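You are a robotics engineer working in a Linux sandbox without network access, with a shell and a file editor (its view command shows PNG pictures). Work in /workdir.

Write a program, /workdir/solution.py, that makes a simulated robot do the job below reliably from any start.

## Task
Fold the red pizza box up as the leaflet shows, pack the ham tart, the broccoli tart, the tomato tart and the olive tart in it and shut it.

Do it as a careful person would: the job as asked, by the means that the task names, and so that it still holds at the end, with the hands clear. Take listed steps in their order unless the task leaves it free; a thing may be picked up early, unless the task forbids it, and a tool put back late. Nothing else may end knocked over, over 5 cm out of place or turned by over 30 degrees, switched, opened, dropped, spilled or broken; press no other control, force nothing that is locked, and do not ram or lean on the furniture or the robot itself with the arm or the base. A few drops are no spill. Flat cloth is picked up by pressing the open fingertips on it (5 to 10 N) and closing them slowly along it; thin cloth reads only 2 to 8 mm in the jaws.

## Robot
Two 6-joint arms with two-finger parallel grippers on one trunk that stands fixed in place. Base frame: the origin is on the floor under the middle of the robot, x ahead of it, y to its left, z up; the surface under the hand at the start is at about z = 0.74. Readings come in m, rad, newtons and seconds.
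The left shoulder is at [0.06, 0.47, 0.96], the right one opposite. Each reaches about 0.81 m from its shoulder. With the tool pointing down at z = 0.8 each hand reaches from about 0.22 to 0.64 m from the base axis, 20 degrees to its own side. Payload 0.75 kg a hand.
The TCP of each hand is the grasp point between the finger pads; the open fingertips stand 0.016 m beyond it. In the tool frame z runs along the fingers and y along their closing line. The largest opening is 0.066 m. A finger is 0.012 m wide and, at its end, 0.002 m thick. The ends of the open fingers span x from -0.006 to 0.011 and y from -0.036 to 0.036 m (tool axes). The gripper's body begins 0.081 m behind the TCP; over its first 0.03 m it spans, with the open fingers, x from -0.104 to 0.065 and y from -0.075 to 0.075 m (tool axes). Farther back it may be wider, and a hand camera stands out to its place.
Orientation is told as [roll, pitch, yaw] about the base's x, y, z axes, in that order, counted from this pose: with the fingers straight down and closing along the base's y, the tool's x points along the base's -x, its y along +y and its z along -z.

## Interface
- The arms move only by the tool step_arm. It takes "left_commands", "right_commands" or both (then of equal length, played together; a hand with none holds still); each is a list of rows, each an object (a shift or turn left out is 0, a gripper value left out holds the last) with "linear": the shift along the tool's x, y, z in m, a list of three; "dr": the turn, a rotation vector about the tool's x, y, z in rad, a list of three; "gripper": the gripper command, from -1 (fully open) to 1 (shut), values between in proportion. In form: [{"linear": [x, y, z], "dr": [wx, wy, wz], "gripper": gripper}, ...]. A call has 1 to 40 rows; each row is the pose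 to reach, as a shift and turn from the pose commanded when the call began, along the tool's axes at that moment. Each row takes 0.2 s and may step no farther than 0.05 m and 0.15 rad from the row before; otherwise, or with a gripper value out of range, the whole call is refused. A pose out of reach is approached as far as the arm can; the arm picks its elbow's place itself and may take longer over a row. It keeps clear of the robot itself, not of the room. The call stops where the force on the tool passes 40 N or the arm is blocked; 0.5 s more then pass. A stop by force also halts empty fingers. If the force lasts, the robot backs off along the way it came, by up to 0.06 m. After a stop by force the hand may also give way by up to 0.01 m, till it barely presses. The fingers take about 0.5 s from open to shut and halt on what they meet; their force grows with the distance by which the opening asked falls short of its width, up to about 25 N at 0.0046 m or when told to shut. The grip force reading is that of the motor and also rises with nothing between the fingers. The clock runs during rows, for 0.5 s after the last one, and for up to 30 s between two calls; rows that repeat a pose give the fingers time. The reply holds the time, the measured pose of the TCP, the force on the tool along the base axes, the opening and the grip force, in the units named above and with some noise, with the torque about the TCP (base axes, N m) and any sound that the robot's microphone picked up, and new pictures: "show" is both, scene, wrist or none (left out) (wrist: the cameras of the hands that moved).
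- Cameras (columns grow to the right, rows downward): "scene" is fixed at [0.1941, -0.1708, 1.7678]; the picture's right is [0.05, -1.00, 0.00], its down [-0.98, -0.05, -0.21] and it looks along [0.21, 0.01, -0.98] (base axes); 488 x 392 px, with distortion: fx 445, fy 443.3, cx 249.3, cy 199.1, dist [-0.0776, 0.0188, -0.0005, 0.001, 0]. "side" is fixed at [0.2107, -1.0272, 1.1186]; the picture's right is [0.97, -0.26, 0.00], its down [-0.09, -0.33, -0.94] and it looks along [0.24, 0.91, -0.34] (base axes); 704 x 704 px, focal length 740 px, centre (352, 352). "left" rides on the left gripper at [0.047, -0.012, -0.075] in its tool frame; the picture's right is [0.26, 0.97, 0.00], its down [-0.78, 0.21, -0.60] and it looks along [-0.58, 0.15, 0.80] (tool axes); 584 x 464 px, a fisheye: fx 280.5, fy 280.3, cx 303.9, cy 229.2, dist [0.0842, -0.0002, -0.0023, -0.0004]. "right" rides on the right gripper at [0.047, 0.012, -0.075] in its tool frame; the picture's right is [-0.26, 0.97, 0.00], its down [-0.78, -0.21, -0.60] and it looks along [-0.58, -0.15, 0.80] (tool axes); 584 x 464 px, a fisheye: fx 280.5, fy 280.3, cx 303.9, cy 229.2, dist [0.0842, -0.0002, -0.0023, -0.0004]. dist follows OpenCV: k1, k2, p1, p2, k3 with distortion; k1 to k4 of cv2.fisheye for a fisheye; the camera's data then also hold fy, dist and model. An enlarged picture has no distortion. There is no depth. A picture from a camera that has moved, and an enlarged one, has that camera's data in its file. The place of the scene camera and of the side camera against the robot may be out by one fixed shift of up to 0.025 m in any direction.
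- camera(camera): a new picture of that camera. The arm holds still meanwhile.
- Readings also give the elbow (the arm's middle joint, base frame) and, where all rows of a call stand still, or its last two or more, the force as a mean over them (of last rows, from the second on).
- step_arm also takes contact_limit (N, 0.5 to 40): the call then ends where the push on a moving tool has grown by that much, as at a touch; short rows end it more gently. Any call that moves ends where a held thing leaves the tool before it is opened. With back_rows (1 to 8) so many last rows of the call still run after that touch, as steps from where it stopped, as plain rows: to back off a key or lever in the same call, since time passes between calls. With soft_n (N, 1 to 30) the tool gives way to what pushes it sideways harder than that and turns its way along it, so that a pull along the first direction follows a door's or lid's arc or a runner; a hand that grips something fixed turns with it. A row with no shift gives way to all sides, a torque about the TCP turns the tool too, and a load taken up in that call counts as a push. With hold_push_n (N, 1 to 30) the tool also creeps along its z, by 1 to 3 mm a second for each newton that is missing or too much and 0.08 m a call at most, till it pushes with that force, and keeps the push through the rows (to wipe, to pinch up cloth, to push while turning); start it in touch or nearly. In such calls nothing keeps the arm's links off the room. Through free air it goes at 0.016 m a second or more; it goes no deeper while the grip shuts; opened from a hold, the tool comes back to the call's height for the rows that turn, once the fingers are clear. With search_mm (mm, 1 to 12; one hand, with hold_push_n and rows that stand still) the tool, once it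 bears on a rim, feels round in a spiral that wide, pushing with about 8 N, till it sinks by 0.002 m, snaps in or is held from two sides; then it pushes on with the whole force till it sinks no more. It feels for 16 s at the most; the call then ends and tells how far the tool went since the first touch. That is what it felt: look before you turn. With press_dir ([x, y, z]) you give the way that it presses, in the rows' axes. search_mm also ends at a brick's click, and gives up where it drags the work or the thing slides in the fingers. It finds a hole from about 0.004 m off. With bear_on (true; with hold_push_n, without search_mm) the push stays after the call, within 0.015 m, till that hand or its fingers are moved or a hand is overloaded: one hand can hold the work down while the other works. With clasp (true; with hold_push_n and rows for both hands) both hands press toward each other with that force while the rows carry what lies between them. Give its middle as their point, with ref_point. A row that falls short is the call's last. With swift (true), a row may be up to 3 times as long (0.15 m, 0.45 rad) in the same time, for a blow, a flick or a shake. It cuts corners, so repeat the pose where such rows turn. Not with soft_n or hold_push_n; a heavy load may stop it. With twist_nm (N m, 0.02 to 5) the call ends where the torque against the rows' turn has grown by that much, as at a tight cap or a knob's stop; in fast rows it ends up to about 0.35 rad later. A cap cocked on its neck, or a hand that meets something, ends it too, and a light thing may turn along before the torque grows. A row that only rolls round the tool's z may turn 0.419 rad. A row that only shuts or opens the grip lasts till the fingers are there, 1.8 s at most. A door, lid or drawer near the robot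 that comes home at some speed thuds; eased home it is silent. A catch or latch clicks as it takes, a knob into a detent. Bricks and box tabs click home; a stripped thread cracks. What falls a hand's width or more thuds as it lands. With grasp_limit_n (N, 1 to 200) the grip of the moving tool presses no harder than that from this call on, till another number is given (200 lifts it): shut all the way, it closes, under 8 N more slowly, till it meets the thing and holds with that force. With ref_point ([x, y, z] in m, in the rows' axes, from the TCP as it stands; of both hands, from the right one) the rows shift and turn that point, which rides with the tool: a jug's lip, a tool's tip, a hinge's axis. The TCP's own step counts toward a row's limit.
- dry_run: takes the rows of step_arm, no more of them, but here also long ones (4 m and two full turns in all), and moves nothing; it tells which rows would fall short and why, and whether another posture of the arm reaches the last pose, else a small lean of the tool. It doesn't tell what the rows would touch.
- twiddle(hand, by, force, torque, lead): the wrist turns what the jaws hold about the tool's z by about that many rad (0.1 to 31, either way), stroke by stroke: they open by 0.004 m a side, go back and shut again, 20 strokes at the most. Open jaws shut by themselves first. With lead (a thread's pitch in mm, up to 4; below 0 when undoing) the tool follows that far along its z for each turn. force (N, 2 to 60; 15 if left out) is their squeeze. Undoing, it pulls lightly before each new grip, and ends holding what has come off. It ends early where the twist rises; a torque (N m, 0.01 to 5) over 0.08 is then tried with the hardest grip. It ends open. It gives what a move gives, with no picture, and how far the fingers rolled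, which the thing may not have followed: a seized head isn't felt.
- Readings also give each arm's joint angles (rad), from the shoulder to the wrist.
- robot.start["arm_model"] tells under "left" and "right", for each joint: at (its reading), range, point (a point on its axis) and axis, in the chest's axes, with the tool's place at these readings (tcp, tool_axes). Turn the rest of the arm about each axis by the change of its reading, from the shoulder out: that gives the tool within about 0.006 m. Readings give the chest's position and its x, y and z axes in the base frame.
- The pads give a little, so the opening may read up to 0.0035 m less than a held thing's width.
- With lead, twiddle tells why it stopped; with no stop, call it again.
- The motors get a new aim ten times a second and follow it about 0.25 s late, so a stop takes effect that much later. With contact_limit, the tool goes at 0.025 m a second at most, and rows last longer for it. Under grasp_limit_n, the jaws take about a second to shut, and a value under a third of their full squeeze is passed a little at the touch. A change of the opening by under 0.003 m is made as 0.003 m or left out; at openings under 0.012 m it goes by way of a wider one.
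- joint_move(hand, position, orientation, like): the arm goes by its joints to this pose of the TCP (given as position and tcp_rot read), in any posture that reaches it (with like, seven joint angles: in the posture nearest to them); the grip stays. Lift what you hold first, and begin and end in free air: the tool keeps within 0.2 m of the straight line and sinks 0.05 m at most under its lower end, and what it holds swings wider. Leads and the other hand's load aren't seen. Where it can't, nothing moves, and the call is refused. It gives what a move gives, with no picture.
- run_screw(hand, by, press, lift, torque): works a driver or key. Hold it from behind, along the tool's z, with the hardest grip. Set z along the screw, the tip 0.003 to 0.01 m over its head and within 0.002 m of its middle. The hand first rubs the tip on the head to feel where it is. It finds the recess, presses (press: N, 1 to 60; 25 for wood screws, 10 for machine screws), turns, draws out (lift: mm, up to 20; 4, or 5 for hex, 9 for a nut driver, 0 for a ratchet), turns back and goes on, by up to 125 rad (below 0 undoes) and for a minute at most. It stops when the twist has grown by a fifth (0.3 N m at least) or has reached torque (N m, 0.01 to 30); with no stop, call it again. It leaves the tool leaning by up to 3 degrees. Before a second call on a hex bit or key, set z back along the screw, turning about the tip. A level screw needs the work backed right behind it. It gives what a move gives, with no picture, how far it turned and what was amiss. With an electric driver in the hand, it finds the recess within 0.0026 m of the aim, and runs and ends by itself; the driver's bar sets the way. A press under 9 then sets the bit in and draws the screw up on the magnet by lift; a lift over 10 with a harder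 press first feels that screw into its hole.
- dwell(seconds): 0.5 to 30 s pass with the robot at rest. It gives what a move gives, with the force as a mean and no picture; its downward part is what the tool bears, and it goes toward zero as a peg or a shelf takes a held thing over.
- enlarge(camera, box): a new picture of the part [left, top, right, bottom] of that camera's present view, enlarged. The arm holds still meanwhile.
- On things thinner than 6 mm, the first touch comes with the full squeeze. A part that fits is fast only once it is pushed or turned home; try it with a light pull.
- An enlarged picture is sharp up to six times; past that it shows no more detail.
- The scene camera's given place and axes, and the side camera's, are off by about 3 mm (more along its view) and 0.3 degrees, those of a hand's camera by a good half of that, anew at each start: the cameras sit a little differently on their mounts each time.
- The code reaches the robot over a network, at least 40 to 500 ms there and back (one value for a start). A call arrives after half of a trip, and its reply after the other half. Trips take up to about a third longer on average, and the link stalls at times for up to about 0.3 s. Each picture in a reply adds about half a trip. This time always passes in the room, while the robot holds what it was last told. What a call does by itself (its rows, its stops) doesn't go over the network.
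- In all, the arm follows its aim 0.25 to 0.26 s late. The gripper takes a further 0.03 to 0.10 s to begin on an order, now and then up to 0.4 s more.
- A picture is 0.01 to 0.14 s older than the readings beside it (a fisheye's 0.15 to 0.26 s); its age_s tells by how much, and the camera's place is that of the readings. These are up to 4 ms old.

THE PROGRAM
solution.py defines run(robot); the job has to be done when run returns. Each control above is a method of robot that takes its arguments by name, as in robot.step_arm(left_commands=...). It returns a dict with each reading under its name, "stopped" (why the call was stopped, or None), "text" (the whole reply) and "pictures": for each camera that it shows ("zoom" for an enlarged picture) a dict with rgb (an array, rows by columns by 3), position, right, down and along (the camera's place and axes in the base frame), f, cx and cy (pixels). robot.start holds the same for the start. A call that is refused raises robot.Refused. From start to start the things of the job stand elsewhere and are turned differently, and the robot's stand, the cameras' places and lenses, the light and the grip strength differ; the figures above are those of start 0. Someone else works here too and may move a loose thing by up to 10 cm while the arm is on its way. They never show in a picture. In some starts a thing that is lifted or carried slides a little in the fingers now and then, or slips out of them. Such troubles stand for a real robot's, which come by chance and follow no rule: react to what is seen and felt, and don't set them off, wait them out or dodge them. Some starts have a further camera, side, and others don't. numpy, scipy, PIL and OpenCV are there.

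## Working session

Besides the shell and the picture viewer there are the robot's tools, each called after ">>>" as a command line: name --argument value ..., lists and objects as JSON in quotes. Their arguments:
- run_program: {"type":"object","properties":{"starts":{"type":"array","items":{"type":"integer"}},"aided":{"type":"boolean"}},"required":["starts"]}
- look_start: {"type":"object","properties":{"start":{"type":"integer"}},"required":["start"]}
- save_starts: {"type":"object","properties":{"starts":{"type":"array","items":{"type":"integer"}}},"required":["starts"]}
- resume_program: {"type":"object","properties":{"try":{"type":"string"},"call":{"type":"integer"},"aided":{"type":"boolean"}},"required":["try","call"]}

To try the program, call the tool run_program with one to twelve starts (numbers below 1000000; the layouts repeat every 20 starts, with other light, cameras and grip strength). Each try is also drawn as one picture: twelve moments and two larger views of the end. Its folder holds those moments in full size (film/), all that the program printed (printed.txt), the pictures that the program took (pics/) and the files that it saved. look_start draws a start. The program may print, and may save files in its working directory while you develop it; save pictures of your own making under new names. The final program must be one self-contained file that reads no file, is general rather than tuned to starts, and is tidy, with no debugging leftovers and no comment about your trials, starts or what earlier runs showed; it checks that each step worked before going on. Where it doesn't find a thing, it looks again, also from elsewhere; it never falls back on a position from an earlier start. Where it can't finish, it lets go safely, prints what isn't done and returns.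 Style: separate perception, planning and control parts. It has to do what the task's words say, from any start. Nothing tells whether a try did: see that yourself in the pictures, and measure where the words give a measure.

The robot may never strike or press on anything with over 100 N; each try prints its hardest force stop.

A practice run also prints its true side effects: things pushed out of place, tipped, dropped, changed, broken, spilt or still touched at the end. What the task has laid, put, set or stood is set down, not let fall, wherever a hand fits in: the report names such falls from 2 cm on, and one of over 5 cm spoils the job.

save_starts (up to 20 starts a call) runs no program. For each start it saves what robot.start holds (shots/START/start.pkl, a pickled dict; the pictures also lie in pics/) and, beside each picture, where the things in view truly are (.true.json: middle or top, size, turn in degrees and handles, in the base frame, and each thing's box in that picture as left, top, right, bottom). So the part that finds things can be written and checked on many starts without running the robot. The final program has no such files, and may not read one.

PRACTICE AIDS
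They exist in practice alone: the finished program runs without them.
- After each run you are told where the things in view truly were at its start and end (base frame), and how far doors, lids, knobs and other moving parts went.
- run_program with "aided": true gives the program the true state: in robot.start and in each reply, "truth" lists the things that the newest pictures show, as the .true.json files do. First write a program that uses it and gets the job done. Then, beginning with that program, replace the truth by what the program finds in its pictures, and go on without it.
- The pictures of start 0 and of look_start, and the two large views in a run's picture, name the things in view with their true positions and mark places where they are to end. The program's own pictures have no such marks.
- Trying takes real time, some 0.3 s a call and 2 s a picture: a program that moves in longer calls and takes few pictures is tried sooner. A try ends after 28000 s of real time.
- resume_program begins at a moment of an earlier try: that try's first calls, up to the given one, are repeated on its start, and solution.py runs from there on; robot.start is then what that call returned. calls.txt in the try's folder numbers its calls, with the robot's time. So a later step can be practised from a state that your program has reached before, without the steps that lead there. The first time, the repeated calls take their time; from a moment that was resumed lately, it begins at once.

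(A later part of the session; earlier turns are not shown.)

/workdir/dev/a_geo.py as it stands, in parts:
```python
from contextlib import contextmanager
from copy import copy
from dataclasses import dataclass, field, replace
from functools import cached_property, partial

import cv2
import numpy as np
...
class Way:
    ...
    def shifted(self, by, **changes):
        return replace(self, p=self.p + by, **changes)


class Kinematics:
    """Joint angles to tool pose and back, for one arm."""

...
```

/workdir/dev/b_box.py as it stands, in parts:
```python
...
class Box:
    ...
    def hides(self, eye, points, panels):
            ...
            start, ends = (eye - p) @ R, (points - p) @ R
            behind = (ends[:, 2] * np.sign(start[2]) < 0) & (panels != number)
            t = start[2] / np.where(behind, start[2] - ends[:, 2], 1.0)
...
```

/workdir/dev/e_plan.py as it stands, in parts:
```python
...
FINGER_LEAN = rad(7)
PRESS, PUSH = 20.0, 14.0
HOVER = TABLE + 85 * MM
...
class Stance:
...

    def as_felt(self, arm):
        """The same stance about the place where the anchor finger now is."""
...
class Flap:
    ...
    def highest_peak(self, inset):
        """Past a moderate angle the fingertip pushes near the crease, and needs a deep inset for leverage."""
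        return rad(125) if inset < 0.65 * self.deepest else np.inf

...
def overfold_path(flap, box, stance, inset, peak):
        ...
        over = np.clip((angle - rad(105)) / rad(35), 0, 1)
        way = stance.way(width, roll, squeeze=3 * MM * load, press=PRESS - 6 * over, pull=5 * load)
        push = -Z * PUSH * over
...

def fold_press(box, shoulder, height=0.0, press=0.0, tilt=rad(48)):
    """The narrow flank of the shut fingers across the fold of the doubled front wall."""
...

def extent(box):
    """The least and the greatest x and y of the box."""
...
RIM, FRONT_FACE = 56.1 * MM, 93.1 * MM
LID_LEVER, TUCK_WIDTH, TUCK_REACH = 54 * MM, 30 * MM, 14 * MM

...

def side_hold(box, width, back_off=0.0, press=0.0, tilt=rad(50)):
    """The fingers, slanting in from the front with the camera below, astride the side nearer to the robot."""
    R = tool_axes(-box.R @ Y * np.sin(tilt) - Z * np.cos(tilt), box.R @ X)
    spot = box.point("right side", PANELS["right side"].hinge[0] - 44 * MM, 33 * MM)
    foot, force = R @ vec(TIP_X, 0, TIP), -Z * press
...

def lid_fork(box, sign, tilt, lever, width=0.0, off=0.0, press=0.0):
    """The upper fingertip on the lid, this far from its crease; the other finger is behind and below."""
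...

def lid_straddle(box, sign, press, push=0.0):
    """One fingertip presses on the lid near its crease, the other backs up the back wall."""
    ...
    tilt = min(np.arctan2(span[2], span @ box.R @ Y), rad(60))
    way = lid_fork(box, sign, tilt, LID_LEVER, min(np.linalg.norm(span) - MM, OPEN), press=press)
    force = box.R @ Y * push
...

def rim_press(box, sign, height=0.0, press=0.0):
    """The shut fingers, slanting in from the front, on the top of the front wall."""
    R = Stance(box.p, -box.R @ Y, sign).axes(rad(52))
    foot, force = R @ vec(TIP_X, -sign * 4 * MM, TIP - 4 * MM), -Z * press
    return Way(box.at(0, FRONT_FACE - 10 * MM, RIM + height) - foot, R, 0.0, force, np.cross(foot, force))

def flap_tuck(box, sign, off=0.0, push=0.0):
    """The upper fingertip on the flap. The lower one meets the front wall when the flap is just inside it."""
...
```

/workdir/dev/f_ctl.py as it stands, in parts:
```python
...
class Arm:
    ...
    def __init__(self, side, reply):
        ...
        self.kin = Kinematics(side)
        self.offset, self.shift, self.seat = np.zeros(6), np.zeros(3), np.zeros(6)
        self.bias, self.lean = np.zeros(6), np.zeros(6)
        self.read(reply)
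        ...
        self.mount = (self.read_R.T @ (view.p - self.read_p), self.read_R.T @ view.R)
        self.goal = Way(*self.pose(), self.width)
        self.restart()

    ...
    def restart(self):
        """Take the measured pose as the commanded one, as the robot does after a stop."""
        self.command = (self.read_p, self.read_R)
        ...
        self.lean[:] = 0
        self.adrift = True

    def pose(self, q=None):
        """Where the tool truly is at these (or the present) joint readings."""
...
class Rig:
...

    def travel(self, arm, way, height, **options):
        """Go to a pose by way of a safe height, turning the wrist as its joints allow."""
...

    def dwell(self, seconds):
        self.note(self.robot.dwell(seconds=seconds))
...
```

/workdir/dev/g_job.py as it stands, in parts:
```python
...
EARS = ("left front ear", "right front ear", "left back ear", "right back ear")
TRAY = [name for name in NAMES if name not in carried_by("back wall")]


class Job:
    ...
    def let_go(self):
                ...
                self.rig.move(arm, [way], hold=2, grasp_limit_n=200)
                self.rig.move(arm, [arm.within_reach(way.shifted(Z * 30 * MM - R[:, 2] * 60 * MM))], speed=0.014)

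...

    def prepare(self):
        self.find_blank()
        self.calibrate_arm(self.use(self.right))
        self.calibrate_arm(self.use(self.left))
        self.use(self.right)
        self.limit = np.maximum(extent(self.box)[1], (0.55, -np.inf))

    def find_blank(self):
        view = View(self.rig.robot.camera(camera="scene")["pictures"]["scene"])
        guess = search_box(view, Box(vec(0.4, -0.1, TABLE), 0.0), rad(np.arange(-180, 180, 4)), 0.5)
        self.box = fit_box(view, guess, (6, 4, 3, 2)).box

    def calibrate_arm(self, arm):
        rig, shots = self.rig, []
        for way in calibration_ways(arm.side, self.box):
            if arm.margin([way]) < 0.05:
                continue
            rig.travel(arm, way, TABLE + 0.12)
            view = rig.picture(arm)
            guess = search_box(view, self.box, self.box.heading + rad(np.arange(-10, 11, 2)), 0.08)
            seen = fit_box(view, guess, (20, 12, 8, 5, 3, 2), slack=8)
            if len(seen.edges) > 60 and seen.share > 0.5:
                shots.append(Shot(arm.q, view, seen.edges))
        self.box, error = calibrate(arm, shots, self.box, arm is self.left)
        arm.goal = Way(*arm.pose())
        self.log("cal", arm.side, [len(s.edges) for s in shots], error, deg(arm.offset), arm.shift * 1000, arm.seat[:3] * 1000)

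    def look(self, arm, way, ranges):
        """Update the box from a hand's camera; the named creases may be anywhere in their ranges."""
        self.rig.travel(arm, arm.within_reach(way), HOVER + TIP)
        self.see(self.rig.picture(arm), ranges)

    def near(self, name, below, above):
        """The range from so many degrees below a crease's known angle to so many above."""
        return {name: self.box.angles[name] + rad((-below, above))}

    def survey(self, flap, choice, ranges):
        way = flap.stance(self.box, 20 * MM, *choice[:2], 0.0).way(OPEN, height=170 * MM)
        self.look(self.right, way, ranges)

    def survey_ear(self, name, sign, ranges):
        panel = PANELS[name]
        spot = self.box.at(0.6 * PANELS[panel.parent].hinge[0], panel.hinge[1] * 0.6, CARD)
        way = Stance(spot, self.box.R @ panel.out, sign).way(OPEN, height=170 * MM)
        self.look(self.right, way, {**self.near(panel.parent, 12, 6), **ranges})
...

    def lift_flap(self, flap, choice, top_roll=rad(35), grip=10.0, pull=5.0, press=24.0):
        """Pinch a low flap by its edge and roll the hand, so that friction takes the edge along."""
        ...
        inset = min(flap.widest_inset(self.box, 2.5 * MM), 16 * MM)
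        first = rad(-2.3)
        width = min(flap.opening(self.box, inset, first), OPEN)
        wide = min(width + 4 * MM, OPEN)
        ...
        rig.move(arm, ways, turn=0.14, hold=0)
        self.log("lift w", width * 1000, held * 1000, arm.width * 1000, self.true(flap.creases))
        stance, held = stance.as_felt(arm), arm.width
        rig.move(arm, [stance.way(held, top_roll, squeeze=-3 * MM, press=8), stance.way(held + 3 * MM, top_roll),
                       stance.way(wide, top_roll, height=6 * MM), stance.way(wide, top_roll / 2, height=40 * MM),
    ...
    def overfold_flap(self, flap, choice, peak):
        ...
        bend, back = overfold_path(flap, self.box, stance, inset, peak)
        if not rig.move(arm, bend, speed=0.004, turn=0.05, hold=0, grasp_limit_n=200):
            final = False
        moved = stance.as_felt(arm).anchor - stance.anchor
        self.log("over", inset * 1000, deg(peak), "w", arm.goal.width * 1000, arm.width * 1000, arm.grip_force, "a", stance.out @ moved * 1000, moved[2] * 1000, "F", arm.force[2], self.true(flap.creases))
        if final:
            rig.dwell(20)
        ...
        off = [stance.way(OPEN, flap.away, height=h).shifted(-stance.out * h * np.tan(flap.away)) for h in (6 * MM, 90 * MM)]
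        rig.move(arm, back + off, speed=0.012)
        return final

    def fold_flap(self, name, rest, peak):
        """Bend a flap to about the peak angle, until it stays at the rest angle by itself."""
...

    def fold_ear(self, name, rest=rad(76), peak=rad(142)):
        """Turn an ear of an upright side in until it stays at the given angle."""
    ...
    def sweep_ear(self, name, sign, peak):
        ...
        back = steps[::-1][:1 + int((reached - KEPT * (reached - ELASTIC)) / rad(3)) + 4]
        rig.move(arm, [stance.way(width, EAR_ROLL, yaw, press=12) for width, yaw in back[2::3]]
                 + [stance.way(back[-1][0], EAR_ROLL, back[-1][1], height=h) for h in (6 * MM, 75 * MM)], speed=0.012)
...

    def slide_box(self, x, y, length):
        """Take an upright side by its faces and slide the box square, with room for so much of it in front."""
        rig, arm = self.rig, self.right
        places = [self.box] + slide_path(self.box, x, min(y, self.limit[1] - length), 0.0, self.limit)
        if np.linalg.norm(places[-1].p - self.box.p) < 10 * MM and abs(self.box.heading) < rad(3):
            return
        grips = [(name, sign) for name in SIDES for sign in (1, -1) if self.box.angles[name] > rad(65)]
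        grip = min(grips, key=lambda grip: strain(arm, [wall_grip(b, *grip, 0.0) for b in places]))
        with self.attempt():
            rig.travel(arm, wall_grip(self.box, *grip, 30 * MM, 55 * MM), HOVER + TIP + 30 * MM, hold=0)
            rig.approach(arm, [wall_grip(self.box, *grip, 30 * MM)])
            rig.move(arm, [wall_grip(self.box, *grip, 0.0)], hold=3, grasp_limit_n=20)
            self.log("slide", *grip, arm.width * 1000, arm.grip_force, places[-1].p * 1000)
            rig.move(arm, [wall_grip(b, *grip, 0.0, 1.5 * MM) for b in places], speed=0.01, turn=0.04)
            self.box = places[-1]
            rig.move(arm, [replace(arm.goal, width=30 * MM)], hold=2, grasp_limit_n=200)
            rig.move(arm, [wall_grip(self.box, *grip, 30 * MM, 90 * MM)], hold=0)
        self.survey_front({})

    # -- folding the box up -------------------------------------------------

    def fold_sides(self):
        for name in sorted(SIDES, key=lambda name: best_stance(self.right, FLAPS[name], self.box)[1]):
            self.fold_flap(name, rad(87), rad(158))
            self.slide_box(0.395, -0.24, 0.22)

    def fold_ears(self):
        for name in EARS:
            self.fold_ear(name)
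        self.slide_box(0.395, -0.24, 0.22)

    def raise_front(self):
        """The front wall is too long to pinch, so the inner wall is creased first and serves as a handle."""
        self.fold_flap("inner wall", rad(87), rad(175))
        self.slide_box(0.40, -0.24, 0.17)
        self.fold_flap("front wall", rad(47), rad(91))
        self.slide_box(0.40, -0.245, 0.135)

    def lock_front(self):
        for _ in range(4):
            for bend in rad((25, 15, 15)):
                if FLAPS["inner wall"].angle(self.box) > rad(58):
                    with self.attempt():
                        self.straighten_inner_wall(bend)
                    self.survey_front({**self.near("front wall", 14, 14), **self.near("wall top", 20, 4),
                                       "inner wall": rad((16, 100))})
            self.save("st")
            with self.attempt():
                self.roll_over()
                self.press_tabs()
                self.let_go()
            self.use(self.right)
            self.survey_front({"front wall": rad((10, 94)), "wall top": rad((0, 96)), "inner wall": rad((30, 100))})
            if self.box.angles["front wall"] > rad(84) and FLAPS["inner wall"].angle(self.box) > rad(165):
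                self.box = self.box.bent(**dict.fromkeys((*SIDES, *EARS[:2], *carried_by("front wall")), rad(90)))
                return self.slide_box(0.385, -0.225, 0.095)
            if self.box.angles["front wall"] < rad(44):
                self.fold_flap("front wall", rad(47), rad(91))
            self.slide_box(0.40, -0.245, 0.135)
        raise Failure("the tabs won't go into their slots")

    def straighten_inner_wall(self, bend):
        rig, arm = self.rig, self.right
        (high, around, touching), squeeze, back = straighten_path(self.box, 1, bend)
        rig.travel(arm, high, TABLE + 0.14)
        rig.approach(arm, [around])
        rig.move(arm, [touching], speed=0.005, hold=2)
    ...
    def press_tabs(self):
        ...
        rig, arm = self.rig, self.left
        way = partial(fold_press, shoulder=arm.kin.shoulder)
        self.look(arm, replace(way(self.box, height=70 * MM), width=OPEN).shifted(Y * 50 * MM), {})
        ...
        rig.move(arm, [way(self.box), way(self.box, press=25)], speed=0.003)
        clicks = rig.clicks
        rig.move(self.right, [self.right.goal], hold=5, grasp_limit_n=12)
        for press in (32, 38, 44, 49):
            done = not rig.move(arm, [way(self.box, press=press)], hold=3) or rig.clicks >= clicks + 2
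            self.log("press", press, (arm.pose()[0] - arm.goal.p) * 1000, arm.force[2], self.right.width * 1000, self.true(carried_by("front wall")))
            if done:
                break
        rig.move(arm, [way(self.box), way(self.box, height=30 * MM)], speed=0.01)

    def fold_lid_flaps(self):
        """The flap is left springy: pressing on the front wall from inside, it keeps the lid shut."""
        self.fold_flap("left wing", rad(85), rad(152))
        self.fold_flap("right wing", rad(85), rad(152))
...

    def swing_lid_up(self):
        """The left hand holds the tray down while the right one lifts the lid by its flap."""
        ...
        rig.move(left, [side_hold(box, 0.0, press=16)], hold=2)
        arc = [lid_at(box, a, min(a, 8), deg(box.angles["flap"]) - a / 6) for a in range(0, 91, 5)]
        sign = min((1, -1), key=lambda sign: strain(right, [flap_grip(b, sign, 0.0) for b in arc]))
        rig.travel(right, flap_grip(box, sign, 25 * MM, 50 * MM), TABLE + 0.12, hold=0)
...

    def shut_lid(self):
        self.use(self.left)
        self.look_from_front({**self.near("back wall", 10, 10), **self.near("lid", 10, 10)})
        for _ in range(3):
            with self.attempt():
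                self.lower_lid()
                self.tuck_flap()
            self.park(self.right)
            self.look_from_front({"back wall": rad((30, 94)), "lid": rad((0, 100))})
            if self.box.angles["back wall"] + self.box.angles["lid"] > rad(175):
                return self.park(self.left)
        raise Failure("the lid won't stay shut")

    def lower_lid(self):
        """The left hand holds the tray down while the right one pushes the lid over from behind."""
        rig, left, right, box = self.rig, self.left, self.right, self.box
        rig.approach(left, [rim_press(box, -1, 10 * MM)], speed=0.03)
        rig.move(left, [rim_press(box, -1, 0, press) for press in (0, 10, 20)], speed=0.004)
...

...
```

```bash
cd /workdir && mkdir -p old/c9 && cp dev/[a-x]_*.py old/c9/ && cat > tmp/ed.py <<'EOF'
class F:
    def __init__(s,p): s.p='/workdir/dev/'+p; s.s=open(s.p).read()
    def r(s,a,b):
        assert s.s.count(a)==1,(s.s.count(a),a); s.s=s.s.replace(a,b)
    def span(s,a,b,new):
        i=s.s.index(a); j=s.s.index(b,i); s.s=s.s[:i]+new+s.s[j:]
    def __enter__(s): return s
    def __exit__(s,e,*_):
        if e is None: open(s.p,'w').write(s.s)
EOF
python3 - <<'EOF'
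exec(open('tmp/ed.py').read())
with F('b_box.py') as f:
    f.r("(ends[:, 2] * np.sign(start[2]) < 0)","(ends[:, 2] * np.sign(start[2]) < -MM)")
with F('f_ctl.py') as f:
    f.span('        """Take the measured pose as the commanded','        self.adrift = True','''        """After a stop the robot commands the pose that keeps the tool where it is."""
        self.goal = Way(*self.pose(), self.goal.width)
        self.lean[:] = 0
        self.command = (self.read_p, self.read_R) if self.joints(self.goal) is None else self.aim(self.goal)
''')
    f.r('''    def travel(self, arm''','''    def withdraw(self, arm, ways, **options):
        """Follow a path that leads out of the work to its end, also if the hand is stopped on the way."""
        for _ in range(4):
            if self.move(arm, ways, **options):
                return
            nearest = np.argmin([np.linalg.norm(way.p - arm.goal.p) + 0.05 * np.linalg.norm(way.R - arm.goal.R)
                                 for way in ways])
            ways = ways[min(nearest + 1, len(ways) - 1):]
        raise Failure(f"the {arm.side} hand is stuck")

    def travel(self, arm''')
    f.r('''    def dwell(self, seconds):''','''    def check(self, *arms, tolerance=16 * MM):
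        """Make sure that hands at work are about where they are meant to be."""
        for arm in arms:
            if self.reply["stopped"] or arm.error() > tolerance:
                raise Blocked(f"the {arm.side} hand is off its path")

    def dwell(self, seconds):''')
with F('e_plan.py') as f:
    f.r("PRESS, PUSH = 20.0, 14.0","PRESS, PUSH = 24.0, 13.0")
    f.r("press=PRESS - 6 * over","press=PRESS - (PUSH - 1) * over")
    f.r("return rad(125) if inset","return rad(121) if inset")
    f.r('''    def as_felt(self, arm):''','''    def overlook(self):
        """A pose high above, drawn back so that the slanting camera takes in the whole of the work."""
        way = self.way(OPEN, height=160 * MM)
        return way.shifted(way.R[:, 0] * vec(55, 100, 0) * MM)

    def as_felt(self, arm):''')
    f.r('''def extent(box):''','''def floor_grip(box, yaw, height=0.0, press=0.0):
    """Both fingertips, wide apart, on the base."""
    return Way(box.at(0, -30 * MM, CARD + TIP + height), hand_axes(box.heading + yaw), 50 * MM, -Z * press)


def front_view(box):
    """A pose from which the left hand's camera sees the whole box from the front."""
    return Way(box.at(-45 * MM, 185 * MM, 165 * MM), Stance(box.p, -box.R @ Y, -1).axes(rad(52)))


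def extent(box):''')
    f.r("LID_LEVER, TUCK_WIDTH, TUCK_REACH = 54 * MM, 30 * MM, 14 * MM","LID_LEVER = 54 * MM")
    f.r("- 44 * MM, 33 * MM)","- 44 * MM, 20 * MM)")
    f.span('def flap_tuck','TART_PLACES','''def flap_tuck(box, off=0.0, push=0.0):
    """The tips of the shut fingers, slanting down over the front wall, on the middle of the flap."""
    R = Stance(box.p, -box.R @ Y, -1).axes(rad(58))
    spot = box.point("flap", 0, PANELS["flap"].hinge[1] - 23 * MM, -CARD / 2 - off)
    foot, force = R @ vec(TIP_X, -TIP_THICK, TIP), -box.R @ Y * push
    return Way(spot - foot, R, 0.0, force, np.cross(foot, force))


''')
    f.r("def rim_press(box, sign, height","def rim_press(box, height")
    f.r('''Stance(box.p, -box.R @ Y, sign).axes(rad(52))
    foot, force = R @ vec(TIP_X, -sign * 4 * MM,''','''Stance(box.p, -box.R @ Y, -1).axes(rad(52))
    foot, force = R @ vec(TIP_X, 4 * MM,''')
    f.span('def lid_fork','def lid_straddle','''def lid_fork(box, lever, tilt=rad(64), width=0.0, press=0.0):
    """The upper fingertip on the lid, this far from its crease; the other finger is behind and below."""
    R = Stance(box.p, box.R @ Y).axes(tilt)
    normal = box.frames()[1][NAMES.index("lid")][:, 2]
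    foot = R @ vec(TIP_X, width / 2 + MM, TIP)
    spot = box.point("lid", 0, PANELS["lid"].hinge[1] - lever, -CARD / 2)
    return Way(spot - foot, R, width, normal * press, np.cross(foot, normal * press))


''')
    f.r("def lid_straddle(box, sign, press","def lid_straddle(box, press")
    f.r("lid_fork(box, sign, tilt, LID_LEVER, min","lid_fork(box, LID_LEVER, tilt, min")
    f.r("def fold_press(box, shoulder, height=0.0, press=0.0, tilt=rad(48)):","def fold_press(box, shoulder, tilt, height=0.0, press=0.0):")
with F('g_job.py') as f:
    f.r('''                self.rig.move(arm, [arm.within_reach(way.shifted(Z * 30''','''                self.rig.withdraw(arm, [arm.within_reach(way.shifted(Z * 30''')
    f.span('    def prepare(self):','    def near(self','''    def prepare(self):
        """Calibrate both arms on the flat blank; anew if it didn't lie still meanwhile."""
        for _ in range(3):
            self.box = self.overview(Box(vec(0.4, -0.1, TABLE), 0.0))
            if all(self.calibrate_arm(self.use(arm)) for arm in (self.right, self.left)):
                before = self.box.p
                self.use(self.right)
                self.survey_front({})
                if np.linalg.norm(self.box.p - before) < 5 * MM:
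                    self.limit = np.maximum(extent(self.box)[1], (0.55, -np.inf))
                    return
            self.clear_view(self.left, self.right)
        raise Failure("the blank can't be made out")

    def clear_view(self, *arms):
        for arm in arms:
            self.rig.travel(arm, Way(vec(0.28, 0.27 if arm is self.left else -0.08, TABLE + 0.26), TOOL_DOWN), TABLE + 0.26)

    def overview(self, box):
        """Search the whole table for a box of this shape, with the scene camera."""
        view = View(self.rig.robot.camera(camera="scene")["pictures"]["scene"])
        guess = search_box(view, box, rad(np.arange(-180, 180, 4)), 0.5)
        return replace(fit_box(view, guess, (6, 4, 3, 2)).box, angles=box.angles)

    def calibrate_arm(self, arm):
        """True if the arm's pictures of the blank all agree afterwards."""
        rig, shots = self.rig, []
        for way in calibration_ways(arm.side, self.box):
            if arm.margin([way]) < 0.05:
                continue
            rig.travel(arm, way, TABLE + 0.12)
            view = rig.picture(arm)
            guess = search_box(view, self.box, self.box.heading + rad(np.arange(-10, 11, 2)), 0.08)
            seen = fit_box(view, guess, (20, 12, 8, 5, 3, 2), slack=8)
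            if len(seen.edges) > 60 and seen.share > 0.5:
                shots.append(Shot(arm.q, view, seen.edges))
        if len(shots) < 3:
            return False
        self.box, error = calibrate(arm, shots, self.box, arm is self.left)
        arm.goal = Way(*arm.pose())
        self.log("cal", arm.side, [len(s.edges) for s in shots], error, deg(arm.offset), arm.shift * 1000, arm.seat[:3] * 1000)
        if error > 1.5:
            arm.forget()
        return error <= 1.5

    def look(self, arm, way, ranges):
        """Update the box from a hand's camera; the named creases may be anywhere in their ranges."""
        first = self.box.p
        for lost, aside in enumerate(np.array([(0, 0, 0), (0, 30, 30), (25, 0, 10), (-25, 40, 40)]) * MM):
            if lost == 2:
                self.clear_view(arm)
                self.box = self.overview(self.box)
            self.rig.travel(arm, arm.within_reach(way.shifted(aside + self.box.p - first)), HOVER + TIP)
            seen = self.see(self.rig.picture(arm), ranges)
            if seen.share > 0.55:
                angles = {name: np.clip(seen.box.angles[name], *span) for name, span in ranges.items()}
                self.box = replace(self.box, p=seen.box.p, heading=seen.box.heading).bent(**angles)
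                return
            for name, angle in self.box.angles.items():
                if angle > 0:
                    ranges = {**self.near(name, 20, 10), **ranges}
        raise Failure("the box can't be made out")

''')
    f.span('        way = flap.stance(self.box, 20 * MM','    def survey_ear','''        self.look(self.right, flap.stance(self.box, 20 * MM, 0, choice[1], 0).overlook(), ranges)

''')
    f.r("Stance(spot, self.box.R @ panel.out, sign).way(OPEN, height=170 * MM)","Stance(spot, self.box.R @ panel.out, sign).overlook()")
    f.r("def lift_flap(self, flap, choice, top_roll","def lift_flap(self, flap, choice, first, top_roll")
    f.r("        first = rad(-2.3)\n","")
    f.r("rig.move(arm, [stance.way(held, top_roll, squeeze=-3","rig.withdraw(arm, [stance.way(held, top_roll, squeeze=-3")
    f.r("self.true(flap.creases))\n        stance, held","self.true(flap.creases), self.where())\n        stance, held")
    f.r('''        if not rig.move(arm, bend, speed=0.004, turn=0.05, hold=0, grasp_limit_n=200):
            final = False
''','''        if not rig.move(arm, bend, speed=0.004, turn=0.05, hold=0, grasp_limit_n=200):
            rest = [way.eased(0.75) for way in bend[:-1] if way.width < arm.width] + [bend[-1].eased(0.75)]
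            final &= rig.move(arm, rest, speed=0.004, turn=0.05, hold=0)
''')
    f.r('''arm.force[2], self.true(flap.creases))
        if final''','''arm.force[2], self.true(flap.creases), self.where())
        if final''')
    f.r("rig.move(arm, back + off, speed=0.012)","rig.withdraw(arm, [arm.goal.eased(0.5)] * 2 + back + off, speed=0.012)")
    f.span('    def fold_flap(self','    def fold_ear(self','''    def fold_flap(self, name, rest, peak, place):
        """Bend a flap to about the peak angle, until it stays at the rest angle by itself."""
        flap = FLAPS[name]
        crease, riders = flap.creases[-1], [rider for rider in carried_by(name)[1:] if rider != "wall top"]
        self.log("==", name)
        self.survey(flap, best_stance(self.right, flap, self.box)[0], {})
        dips = cycle(rad((-2.3, -3.1, -1.8)))
        dip = next(dips)
        for _ in range(18):
            before, final = flap.angle(self.box), False
            if before > rest:
                return
            choice, cost = best_stance(self.right, flap, self.box)
            if cost > 4 or (extent(self.box)[1] > self.limit + 6 * MM).any():
                self.slide_box(*place)
                choice, cost = best_stance(self.right, flap, self.box)
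            self.log("  stance", choice[0] * 1000, choice[1], deg(choice[2]), cost)
            with self.attempt():
                if before < rad(30):
                    self.lift_flap(flap, choice, dip)
                else:
                    final = self.overfold_flap(flap, choice, peak)
            ranges = {crease: (max(self.box.angles[crease] - rad(8), 0.0), rad(102))}
            for rider in riders:
                ranges.update(self.near(rider, *((36, 4) if before > rad(30) else (3, 3))))
            self.survey(flap, choice, ranges)
            if final:
                peak, rest = peak + min(rest + rad(3) - flap.angle(self.box), rad(5)), rest - rad(2)
            if flap.angle(self.box) < before + rad(4):
                dip = next(dips)
        raise Failure(f"the {name} won't stay folded")

''')
    f.r("rig.move(arm, [stance.way(width, EAR_ROLL, yaw, press=12)","rig.withdraw(arm, [stance.way(width, EAR_ROLL, yaw, press=12)")
    f.span('    def slide_box(self','    def lock_front','''    def slide_box(self, x, y, length):
        """Slide the box square to a place, or as near as leaves room for so much of it in front."""
        for tolerance in (10 * MM, 25 * MM):
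            places = [self.box] + slide_path(self.box, x, min(y, self.limit[1] - length), 0.0, self.limit)
            if np.linalg.norm(places[-1].p - self.box.p) < tolerance and abs(self.box.heading) < 5 * tolerance:
                return
            walls = [name for name in SIDES if self.box.angles[name] > rad(72)]
            with self.attempt():
                if walls:
                    self.pull_by_wall(places, walls)
                else:
                    self.drag_by_floor(places)
            self.survey_front({})

    def pull_by_wall(self, places, walls):
        rig, arm = self.rig, self.right
        grip = min(((name, sign) for name in walls for sign in (1, -1)),
                   key=lambda grip: strain(arm, [wall_grip(box, *grip, 0.0) for box in places]))
        rig.travel(arm, wall_grip(self.box, *grip, 30 * MM, 55 * MM), HOVER + TIP + 30 * MM, hold=0)
        rig.approach(arm, [wall_grip(self.box, *grip, 30 * MM)])
        rig.move(arm, [wall_grip(self.box, *grip, 0.0)], hold=3, grasp_limit_n=20)
        self.log("slide", *grip, arm.width * 1000, arm.grip_force, places[-1].p * 1000)
        rig.move(arm, [wall_grip(box, *grip, 0.0, 1.5 * MM) for box in places], speed=0.01, turn=0.04)
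        self.box = min(places, key=lambda box: np.linalg.norm(wall_grip(box, *grip, 0.0).p - arm.goal.p))
        rig.move(arm, [replace(arm.goal, width=30 * MM)], hold=2, grasp_limit_n=200)
        rig.withdraw(arm, [arm.goal.shifted(Z * 90 * MM)], hold=0)

    def drag_by_floor(self, places):
        rig, arm = self.rig, self.right
        yaw = min(rad((0, 90, -90)), key=lambda yaw: strain(arm, [floor_grip(box, yaw) for box in places]))
        rig.travel(arm, floor_grip(self.box, yaw, 70 * MM), HOVER + TIP, hold=0)
        rig.approach(arm, [floor_grip(self.box, yaw, 8 * MM)])
        rig.move(arm, [floor_grip(self.box, yaw, press=press) for press in (0, 6, 12)], speed=0.003)
        rig.move(arm, [floor_grip(box, yaw, press=12) for box in places], speed=0.008, turn=0.04)
        self.log("drag", places[-1].p * 1000, self.where())
        self.box = places[-1]
        rig.withdraw(arm, [arm.goal.eased(0), arm.goal.eased(0).shifted(Z * 90 * MM)], speed=0.015)

    # -- folding the box up -------------------------------------------------

    def fold_sides(self):
        for name in sorted(SIDES, key=lambda name: best_stance(self.right, FLAPS[name], self.box)[1]):
            self.fold_flap(name, rad(87), rad(158), FLAT_PLACE)
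            self.slide_box(*FLAT_PLACE)

    def fold_ears(self):
        for name in EARS:
            self.fold_ear(name)
        self.slide_box(*FLAT_PLACE)

    def raise_front(self):
        """The front wall is too long to pinch, so the inner wall is creased first and serves as a handle."""
        self.fold_flap("inner wall", rad(87), rad(175), FLAT_PLACE)
        self.slide_box(*HOOKED_PLACE)
        self.fold_flap("front wall", rad(47), rad(91), HOOKED_PLACE)

''')
    f.span('    def lock_front','    def straighten_inner_wall','''    def lock_front(self):
        for _ in range(5):
            self.slide_box(*LOCKING_PLACE)
            for bend in rad((25, 15, 15)):
                if FLAPS["inner wall"].angle(self.box) > rad(58):
                    with self.attempt():
                        self.straighten_inner_wall(bend)
                    top = self.box.angles["wall top"]
                    self.survey_front({**self.near("front wall", 14, 14), "inner wall": rad((10, 100)),
                                       "wall top": (top / 2, top + rad(3))})
                    self.slide_box(*LOCKING_PLACE)
            self.save("st")
            with self.attempt():
                self.roll_over()
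                self.press_tabs()
                self.let_go()
            self.use(self.right)
            locked = dict.fromkeys(carried_by("front wall"), rad(90))
            self.box = self.box.bent(**locked)
            self.survey_front({"front wall": rad((10, 92)), "wall top": rad((0, 92)), "inner wall": rad((30, 100))})
            if self.box.angles["front wall"] > rad(83) and FLAPS["inner wall"].angle(self.box) > rad(150):
                self.box = self.box.bent(**locked, **dict.fromkeys((*SIDES, *EARS[:2]), rad(90)))
                return
            if self.box.angles["front wall"] < rad(44):
                self.fold_flap("front wall", rad(47), rad(91), HOOKED_PLACE)
        raise Failure("the tabs won't go into their slots")

''')
    f.span('        way = partial(fold_press','        clicks = rig.clicks','''        shoulder = arm.kin.shoulder
        self.look(arm, fold_press(self.box, shoulder, rad(32), 100 * MM).shifted(vec(-40, 110, 0) * MM, width=OPEN), {})
        tilt = min(rad((48, 52, 56)), key=lambda tilt: tilt + strain(arm, [fold_press(self.box, shoulder, tilt, -30 * MM)]))
        way = partial(fold_press, self.box, shoulder, tilt)
        rig.move(arm, [way(30 * MM)])
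        rig.approach(arm, [way(8 * MM)], speed=0.006)
        rig.move(arm, [way(), way(press=25)], speed=0.003)
''')
    f.r("[way(self.box, press=press)], hold=3)","[way(press=press)], hold=3)")
    f.r('self.log("press", press,','self.log("press", press, deg(tilt),')
    f.r("rig.move(arm, [way(self.box), way(self.box, height=30 * MM)], speed=0.01)","rig.withdraw(arm, [way(), way(30 * MM)], speed=0.01)")
    f.span('        self.fold_flap("left wing"','    def swing_lid_up','''        for name in ("right wing", "left wing"):
            self.slide_box(*WING_PLACE)
            self.fold_flap(name, rad(85), rad(152), WING_PLACE)
        self.slide_box(*PACKING_PLACE)
        self.fold_flap("flap", rad(46), rad(90), PACKING_PLACE)
        self.slide_box(*PACKING_PLACE)

    def look_from_front(self, ranges):
        self.look(self.left, front_view(self.box), ranges)

    def raise_back(self):
        self.survey(FLAPS["flap"], best_stance(self.right, FLAPS["flap"], self.box)[0], self.near("flap", 8, 8))
        for _ in range(3):
            with self.attempt():
                self.swing_lid_up()
            self.look_from_front({"back wall": rad((0, 70)), "lid": rad((-4, 50)), **self.near("flap", 12, 6)})
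            if self.box.angles["back wall"] > rad(12) and lid_slope(self.box) > rad(36):
                return
        raise Failure("the back wall won't stay up")

''')
    f.r('''        arc = [lid_at(box, a, min(a, 8), deg(box.angles["flap"]) - a / 6) for a in range(0, 91, 5)]
''','''        back, lid, flap = (deg(box.angles[name]) for name in ("back wall", "lid", "flap"))
        arc = [lid_at(box, a, np.interp(a - back, (0, 8), (lid, 8 + lid / 2)), flap - (a - back) / 6)
               for a in np.linspace(back, 92, 19)]
''')
    f.span('    def shut_lid(self):','    # -- packing','''    def shut_lid(self):
        self.use(self.left)
        self.look_from_front({**self.near("back wall", 10, 10), **self.near("lid", 10, 10)})
        for _ in range(4):
            with self.attempt():
                if lid_slope(self.box) < rad(166):
                    self.lower_lid()
                    self.tuck_flap()
                self.press_lid()
            self.park(self.right)
            self.look_from_front({"back wall": rad((10, 91)), "lid": rad((0, 94)), "flap": rad((35, 90))})
            if lid_slope(self.box) > rad(177):
                return self.park(self.left)
        raise Failure("the lid won't stay shut")

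    def lower_lid(self):
        """The left hand holds the tray down while the right one pushes the lid over from behind."""
        rig, left, right, box = self.rig, self.left, self.right, self.box
        rig.approach(left, [rim_press(box, 10 * MM)], speed=0.03)
        rig.move(left, [rim_press(box, 0, press) for press in (0, 10, 20)], speed=0.004)
        back, lid = deg(box.angles["back wall"]), deg(box.angles["lid"])
        behind = lid_fork(lid_at(box, back, lid - 6), 0.15)
        rig.travel(right, behind.shifted(-box.R @ Y * 0.08), TABLE + 0.26, hold=0)
        rig.approach(right, [behind], speed=0.03)
        for a, b, lever, press in ((40, 10, 0.15, 0), (55, 10, 0.14, 0), (68, 12, 0.1, 2), (80, 12, 0.07, 3)):
            rig.move(right, [lid_fork(lid_at(box, max(a, back), max(b, lid)), lever, press=press)], speed=0.012, hold=0)
            self.rep(f"fork {a}")
            rig.check(left, right)
        rig.move(right, [lid_straddle(lid_at(box, 90, max(a, lid)), 4) for a in (16, 30, 45, 58)], speed=0.008)
        self.rep("58")
        rig.check(left, right)
        rig.withdraw(left, [rim_press(box), *[rim_press(box, 4 * MM).shifted(box.R @ Y * off) for off in (0, 0.07)]],
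                     speed=0.015)
        self.box = lid_at(box, 90, 69)
        rig.move(right, [lid_straddle(self.box, 4)], speed=0.008)
        rig.settle(right)
        self.rep("69")

    def tuck_flap(self):
        """The left hand bends the flap in behind the front wall while the right one lowers the lid."""
        self.look_from_front({**self.near("back wall", 40, 2), **self.near("lid", 30, 14), **self.near("flap", 12, 12)})
        rig, left, right, box = self.rig, self.left, self.right, self.box
        out, rest = box.R @ Y, deg(box.angles["flap"])
        if lid_slope(box) < rad(150):
            raise Blocked("the lid hasn't come down")
        near = flap_tuck(box, 15 * MM)
        rig.approach(left, [near.shifted(out * 0.03), near], speed=0.02)
        rig.move(left, [flap_tuck(box.bent(flap=rad(max(a, rest))), push=push) for a, push in ((0, 0), (70, 2), (90, 3))],
                 speed=0.005)
        self.rep("90")
        for lid, flap, press in ((70, 104, 4), (73, 106, 5), (76, 104, 7), (78, 101, 9)):
            rig.play({left: [flap_tuck(lid_at(box, 90, lid, flap), push=3)],
                      right: [lid_straddle(lid_at(box, 90, lid), press, 6)]}, speed=0.005)
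            self.rep(f"{lid} {flap:.0f}")
        tucked = flap_tuck(lid_at(box, 90, 78, 101))
        rig.play({left: [tucked.shifted(out * off) for off in (15 * MM, 60 * MM)],
                  right: [lid_straddle(lid_at(box, 90, a), 12) for a in (81, 83)]}, speed=0.012)
        self.rep("83")
        rig.check(right, tolerance=8 * MM)
        self.box = lid_at(box, 90, 83, 92)

    def press_lid(self):
        """Press the lid home, and keep it there until its creases have set."""
        rig, arm, box = self.rig, self.right, self.box
        off = Z * 0.09 - box.R @ Y * 0.03
        if np.linalg.norm(arm.goal.p - lid_straddle(box, 0).p) > 0.03:
            rig.travel(arm, lid_straddle(box, 0).shifted(off), TABLE + 0.2)
            rig.approach(arm, [lid_straddle(box, 0).shifted(off / 10)])
        rig.move(arm, [lid_straddle(lid_at(box, 89, a), 15) for a in (86, 89, 93)], speed=0.004)
        self.rep("93")
        rig.dwell(15)
        self.box = lid_at(box, 89, 92, 88)
        rig.withdraw(arm, [arm.goal.eased(0), arm.goal.eased(0).shifted(off)])

''')
    f.r("TRAY = [name for name in NAMES if name not in carried_by(\"back wall\")]\n",'''# Where the box is best worked on at each stage (x, y), and how far it then extends in front of its middle.
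FLAT_PLACE, HOOKED_PLACE, LOCKING_PLACE = (0.395, -0.24, 0.22), (0.40, -0.24, 0.17), (0.40, -0.24, 0.135)
WING_PLACE, PACKING_PLACE = (0.405, -0.225, 0.095), (0.385, -0.225, 0.095)
''')
with F('e_plan.py') as f:
    f.r('def side_hold(','''def lid_slope(box):
    return box.angles["back wall"] + box.angles["lid"]


def side_hold(''')
with F('f_ctl.py') as f:
    f.r('''    def pose(self, q=None):''','''    def forget(self):
        """Drop the calibration."""
        self.offset, self.shift, self.seat = np.zeros(6), np.zeros(3), np.zeros(6)
        self.goal = Way(*self.pose(), self.width)

    def pose(self, q=None):''')
    f.r("        self.offset, self.shift, self.seat = np.zeros(6), np.zeros(3), np.zeros(6)\n        self.bias","        self.bias")
    f.r("        self.goal = Way(*self.pose(), self.width)\n        self.restart()","        self.forget()\n        self.restart()")
with F('a_geo.py') as f:
    f.r("        return replace(self, p=self.p + by, **changes)\n",'''        return replace(self, p=self.p + by, **changes)

    def eased(self, share):
        return replace(self, force=self.force * share, torque=self.torque * share)
''')
    f.r("from functools import cached_property, partial\n","from functools import cached_property, partial\nfrom itertools import cycle\n")
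with F('x_dev.py') as f:
    f.span('    def see(s,view','    def dump(','''    def see(s,view,ranges):
        R=s.rig.robot; T=s.now(); prior=s.box; seen=see_box(view,prior,ranges); b=seen.box; w=s.where()
        LOG(f"  saw#{R.n} n{len(seen.edges)} {seen.share:.2f}",(b.p[:2]*1000).round(),f"z{(b.p[2]-TABLE)*1000:.1f} h{deg(b.heading):.1f}",(b.p[:2]*1000-w).round() if len(w) else '',' '.join(f"{short(n)}:{deg(b.angles[n]):.0f}"+(f"!{T[n]:.0f}" if n in T and abs(T[n]-deg(b.angles[n]))>3 else '' if n in T else '?') for n in NAMES[1:] if n in ranges or n in T and abs(T[n]-deg(prior.angles[n]))>11))
        t=b.bent(**{n:rad(a) for n,a in T.items()})
        s.dump(view,'look',(prior.p,prior.heading,prior.angles),ranges,(t.p,t.heading,t.angles),T)
        return seen
''')
s=open('tmp/dry2.py').read()
s=s.replace("    if s.box.angles['lid']>1: goal={}\n","    if s.box.angles['lid']>1: goal={}\n    keep=s.box\n").replace("D_.see=see; D_.calibrate_arm=lambda *a:None","    b,s.box=s.box,keep; return types.SimpleNamespace(box=b,share=1)\nD_.see=see; D_.calibrate_arm=lambda *a:True")
s=s.replace("if len(ranges)==3 and 'wall top' in ranges:","if set(ranges)=={'front wall','inner wall'}: goal={'front wall':52}\n    if len(ranges)==3 and 'wall top' in ranges:")
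open('tmp/dry2.py','w').write(s)
EOF
./mk e25.py; cat dev/e25.py; time (seq 0 19 | xargs -P2 -n1 python3 tmp/dry2.py 2>&1 | cut -c1-170)
```

```text
def run(robot):
    begin(robot).do()
FAIL shut the lid the lid won't stay shut 506
['0'] {'l:let_go': 0.05} (-240, 0) [(-240, 31), (-240, 59), (-240, 80)]
FAIL shut the lid the lid won't stay shut 520
['1'] {} (-338, 82) [(-338, 92), (-288, 93), (-288, 93)]
FAIL shut the lid the lid won't stay shut 506
['3'] {'l:let_go': 0.05} (-240, 104) [(-240, 139), (-240, 190), (-240, 213)]
FAIL shut the lid the lid won't stay shut 520
['2'] {} (-332, 50) [(-332, 61), (-282, 63), (-282, 63)]
FAIL shut the lid the lid won't stay shut 514
['5'] {} (-268, 66) [(-268, 74), (-240, 97), (-240, 97)]
FAIL shut the lid the lid won't stay shut 506
['4'] {'l:let_go': 0.05} (-240, 74) [(-240, 75), (-240, 124), (-240, 147)]
FAIL shut the lid the lid won't stay shut 506
['6'] {'l:let_go': 0.05} (-240, 65) [(-240, 92), (-240, 141), (-240, 164)]
FAIL shut the lid the lid won't stay shut 506
['7'] {'l:let_go': 0.05} (-240, 98) [(-240, 117), (-240, 168), (-240, 191)]
FAIL shut the lid the lid won't stay shut 522
['8'] {'l:let_go': 0.05} (-368, 54) [(-368, 54), (-318, 46), (-318, 46)]
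FAIL shut the lid the lid won't stay shut 523
['9'] {'l:': -0.11, 'l:park': -0.11} (-318, 50) [(-318, 50), (-268, 47), (-268, 47)]
FAIL shut the lid the lid won't stay shut 506
['10'] {'l:let_go': 0.05} (-240, 16) [(-240, 68), (-240, 119), (-240, 142)]
FAIL shut the lid the lid won't stay shut 506
['11'] {'l:let_go': 0.05} (-240, 63) [(-240, 116), (-240, 159), (-240, 182)]
FAIL shut the lid the lid won't stay shut 514
['12'] {} (-286, 100) [(-286, 100), (-240, 104), (-240, 104)]
FAIL shut the lid the lid won't stay shut 522
['13'] {} (-359, 150) [(-359, 152), (-309, 153), (-309, 153)]
FAIL shut the lid the lid won't stay shut 506
['14'] {'l:let_go': 0.05} (-240, 69) [(-240, 114), (-240, 161), (-240, 184)]
FAIL shut the lid the lid won't stay shut 503
['15'] {} (-247, 85) [(-247, 93), (-240, 135), (-240, 158)]
FAIL shut the lid the lid won't stay shut 506
['16'] {'l:let_go': 0.05} (-240, 5) [(-240, 21), (-240, 72), (-240, 95)]
FAIL shut the lid the lid won't stay shut 506
['17'] {'l:let_go': 0.05} (-240, 85) [(-240, 138), (-240, 180), (-240, 202)]
FAIL shut the lid the lid won't stay shut 506
['18'] {'l:let_go': 0.05} (-240, 130) [(-240, 164), (-240, 215), (-240, 238)]
FAIL shut the lid the lid won't stay shut 517
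['19'] {} (-266, 59) [(-266, 71), (-240, 91), (-240, 91)]
real	0m54.828s
user	1m42.478s
sys	0m4.066s
```

```bash
cd /workdir && sed -i "s/^D_.see=see;/G['Rig'].check=lambda *a,**k:None; D_.see=see;/" tmp/dry2.py && python3 tmp/dry2.py 9 v | head; python3 tmp/dry2.py 0 v | head -5; grep -c BLOCK tmp/dry/log.txt
```

```text
let_go 1441  [1.14, 0.83, 1.2, -0.0, 0.25, 0.0] [0.347, -0.15, 0.854]
let_go 1441  [1.14, 0.79, 1.24, -0.0, 0.25, 0.0] [0.344, -0.143, 0.865]
['0', 'v'] {'l:let_go': 0.05} (-240, 0) [(-240, 31), (-240, 59), (-240, 80)]
1Traceback (most recent call last):
  File "/workdir/tmp/dry2.py", line 63, in <module>
    G['run'](r); print(sys.argv[1:],M,gaps[0],gaps[3:6])
    ~~~~~~~~^^^
  File "<string>", line 2085, in run
  File "<string>", line 2079, in begin
  File "<string>", line 1279, in __init__
  File "<string>", line 1190, in __init__
  File "<string>", line 1206, in restart
  File "/workdir/tmp/dry2.py", line 50, in aim2
    if len(sys.argv)>2: print(k,f.f_lineno,getattr(f.f_locals.get("flap"),"name",""),s.joints(way).round(2).tolist(),way.p.round(3).tolist())
                                ^^^^^^^^^^
AttributeError: 'NoneType' object has no attribute 'f_lineno'
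```

```bash
cd /workdir && grep -B3 BLOCK tmp/dry/log.txt | cut -c1-100; cat > dev/h_run.py <<'EOF'
def run(robot):
    job = Job(Rig(robot))
    steps = job.steps()
    for number, (_, step) in enumerate(steps):
        try:
            step()
        except (Failure, robot.Refused) as why:
            print(f"Stopped: {why}. Not done: {'; '.join(name for name, _ in steps[number:])}.")
            with suppress(Failure, robot.Refused):
                job.let_go()
            return
    print("The box is folded up, packed and shut.")
EOF
sed -i 's/^from contextlib import contextmanager/from contextlib import contextmanager, suppress/' dev/a_geo.py; ./mk e25.py
```

```text
roll [ 1.7  1.2 -0. ] 11.0 0.2 T?+?+?+? 
roll [ 1.7  1.2 -0. ] 0.0 0.2 T?+?+?+? 
clamp [ 0.1 -0.1 -6.2] 0.0 0.2 T?+?+?+? 
BLOCKED something is in the way of the left hand
```

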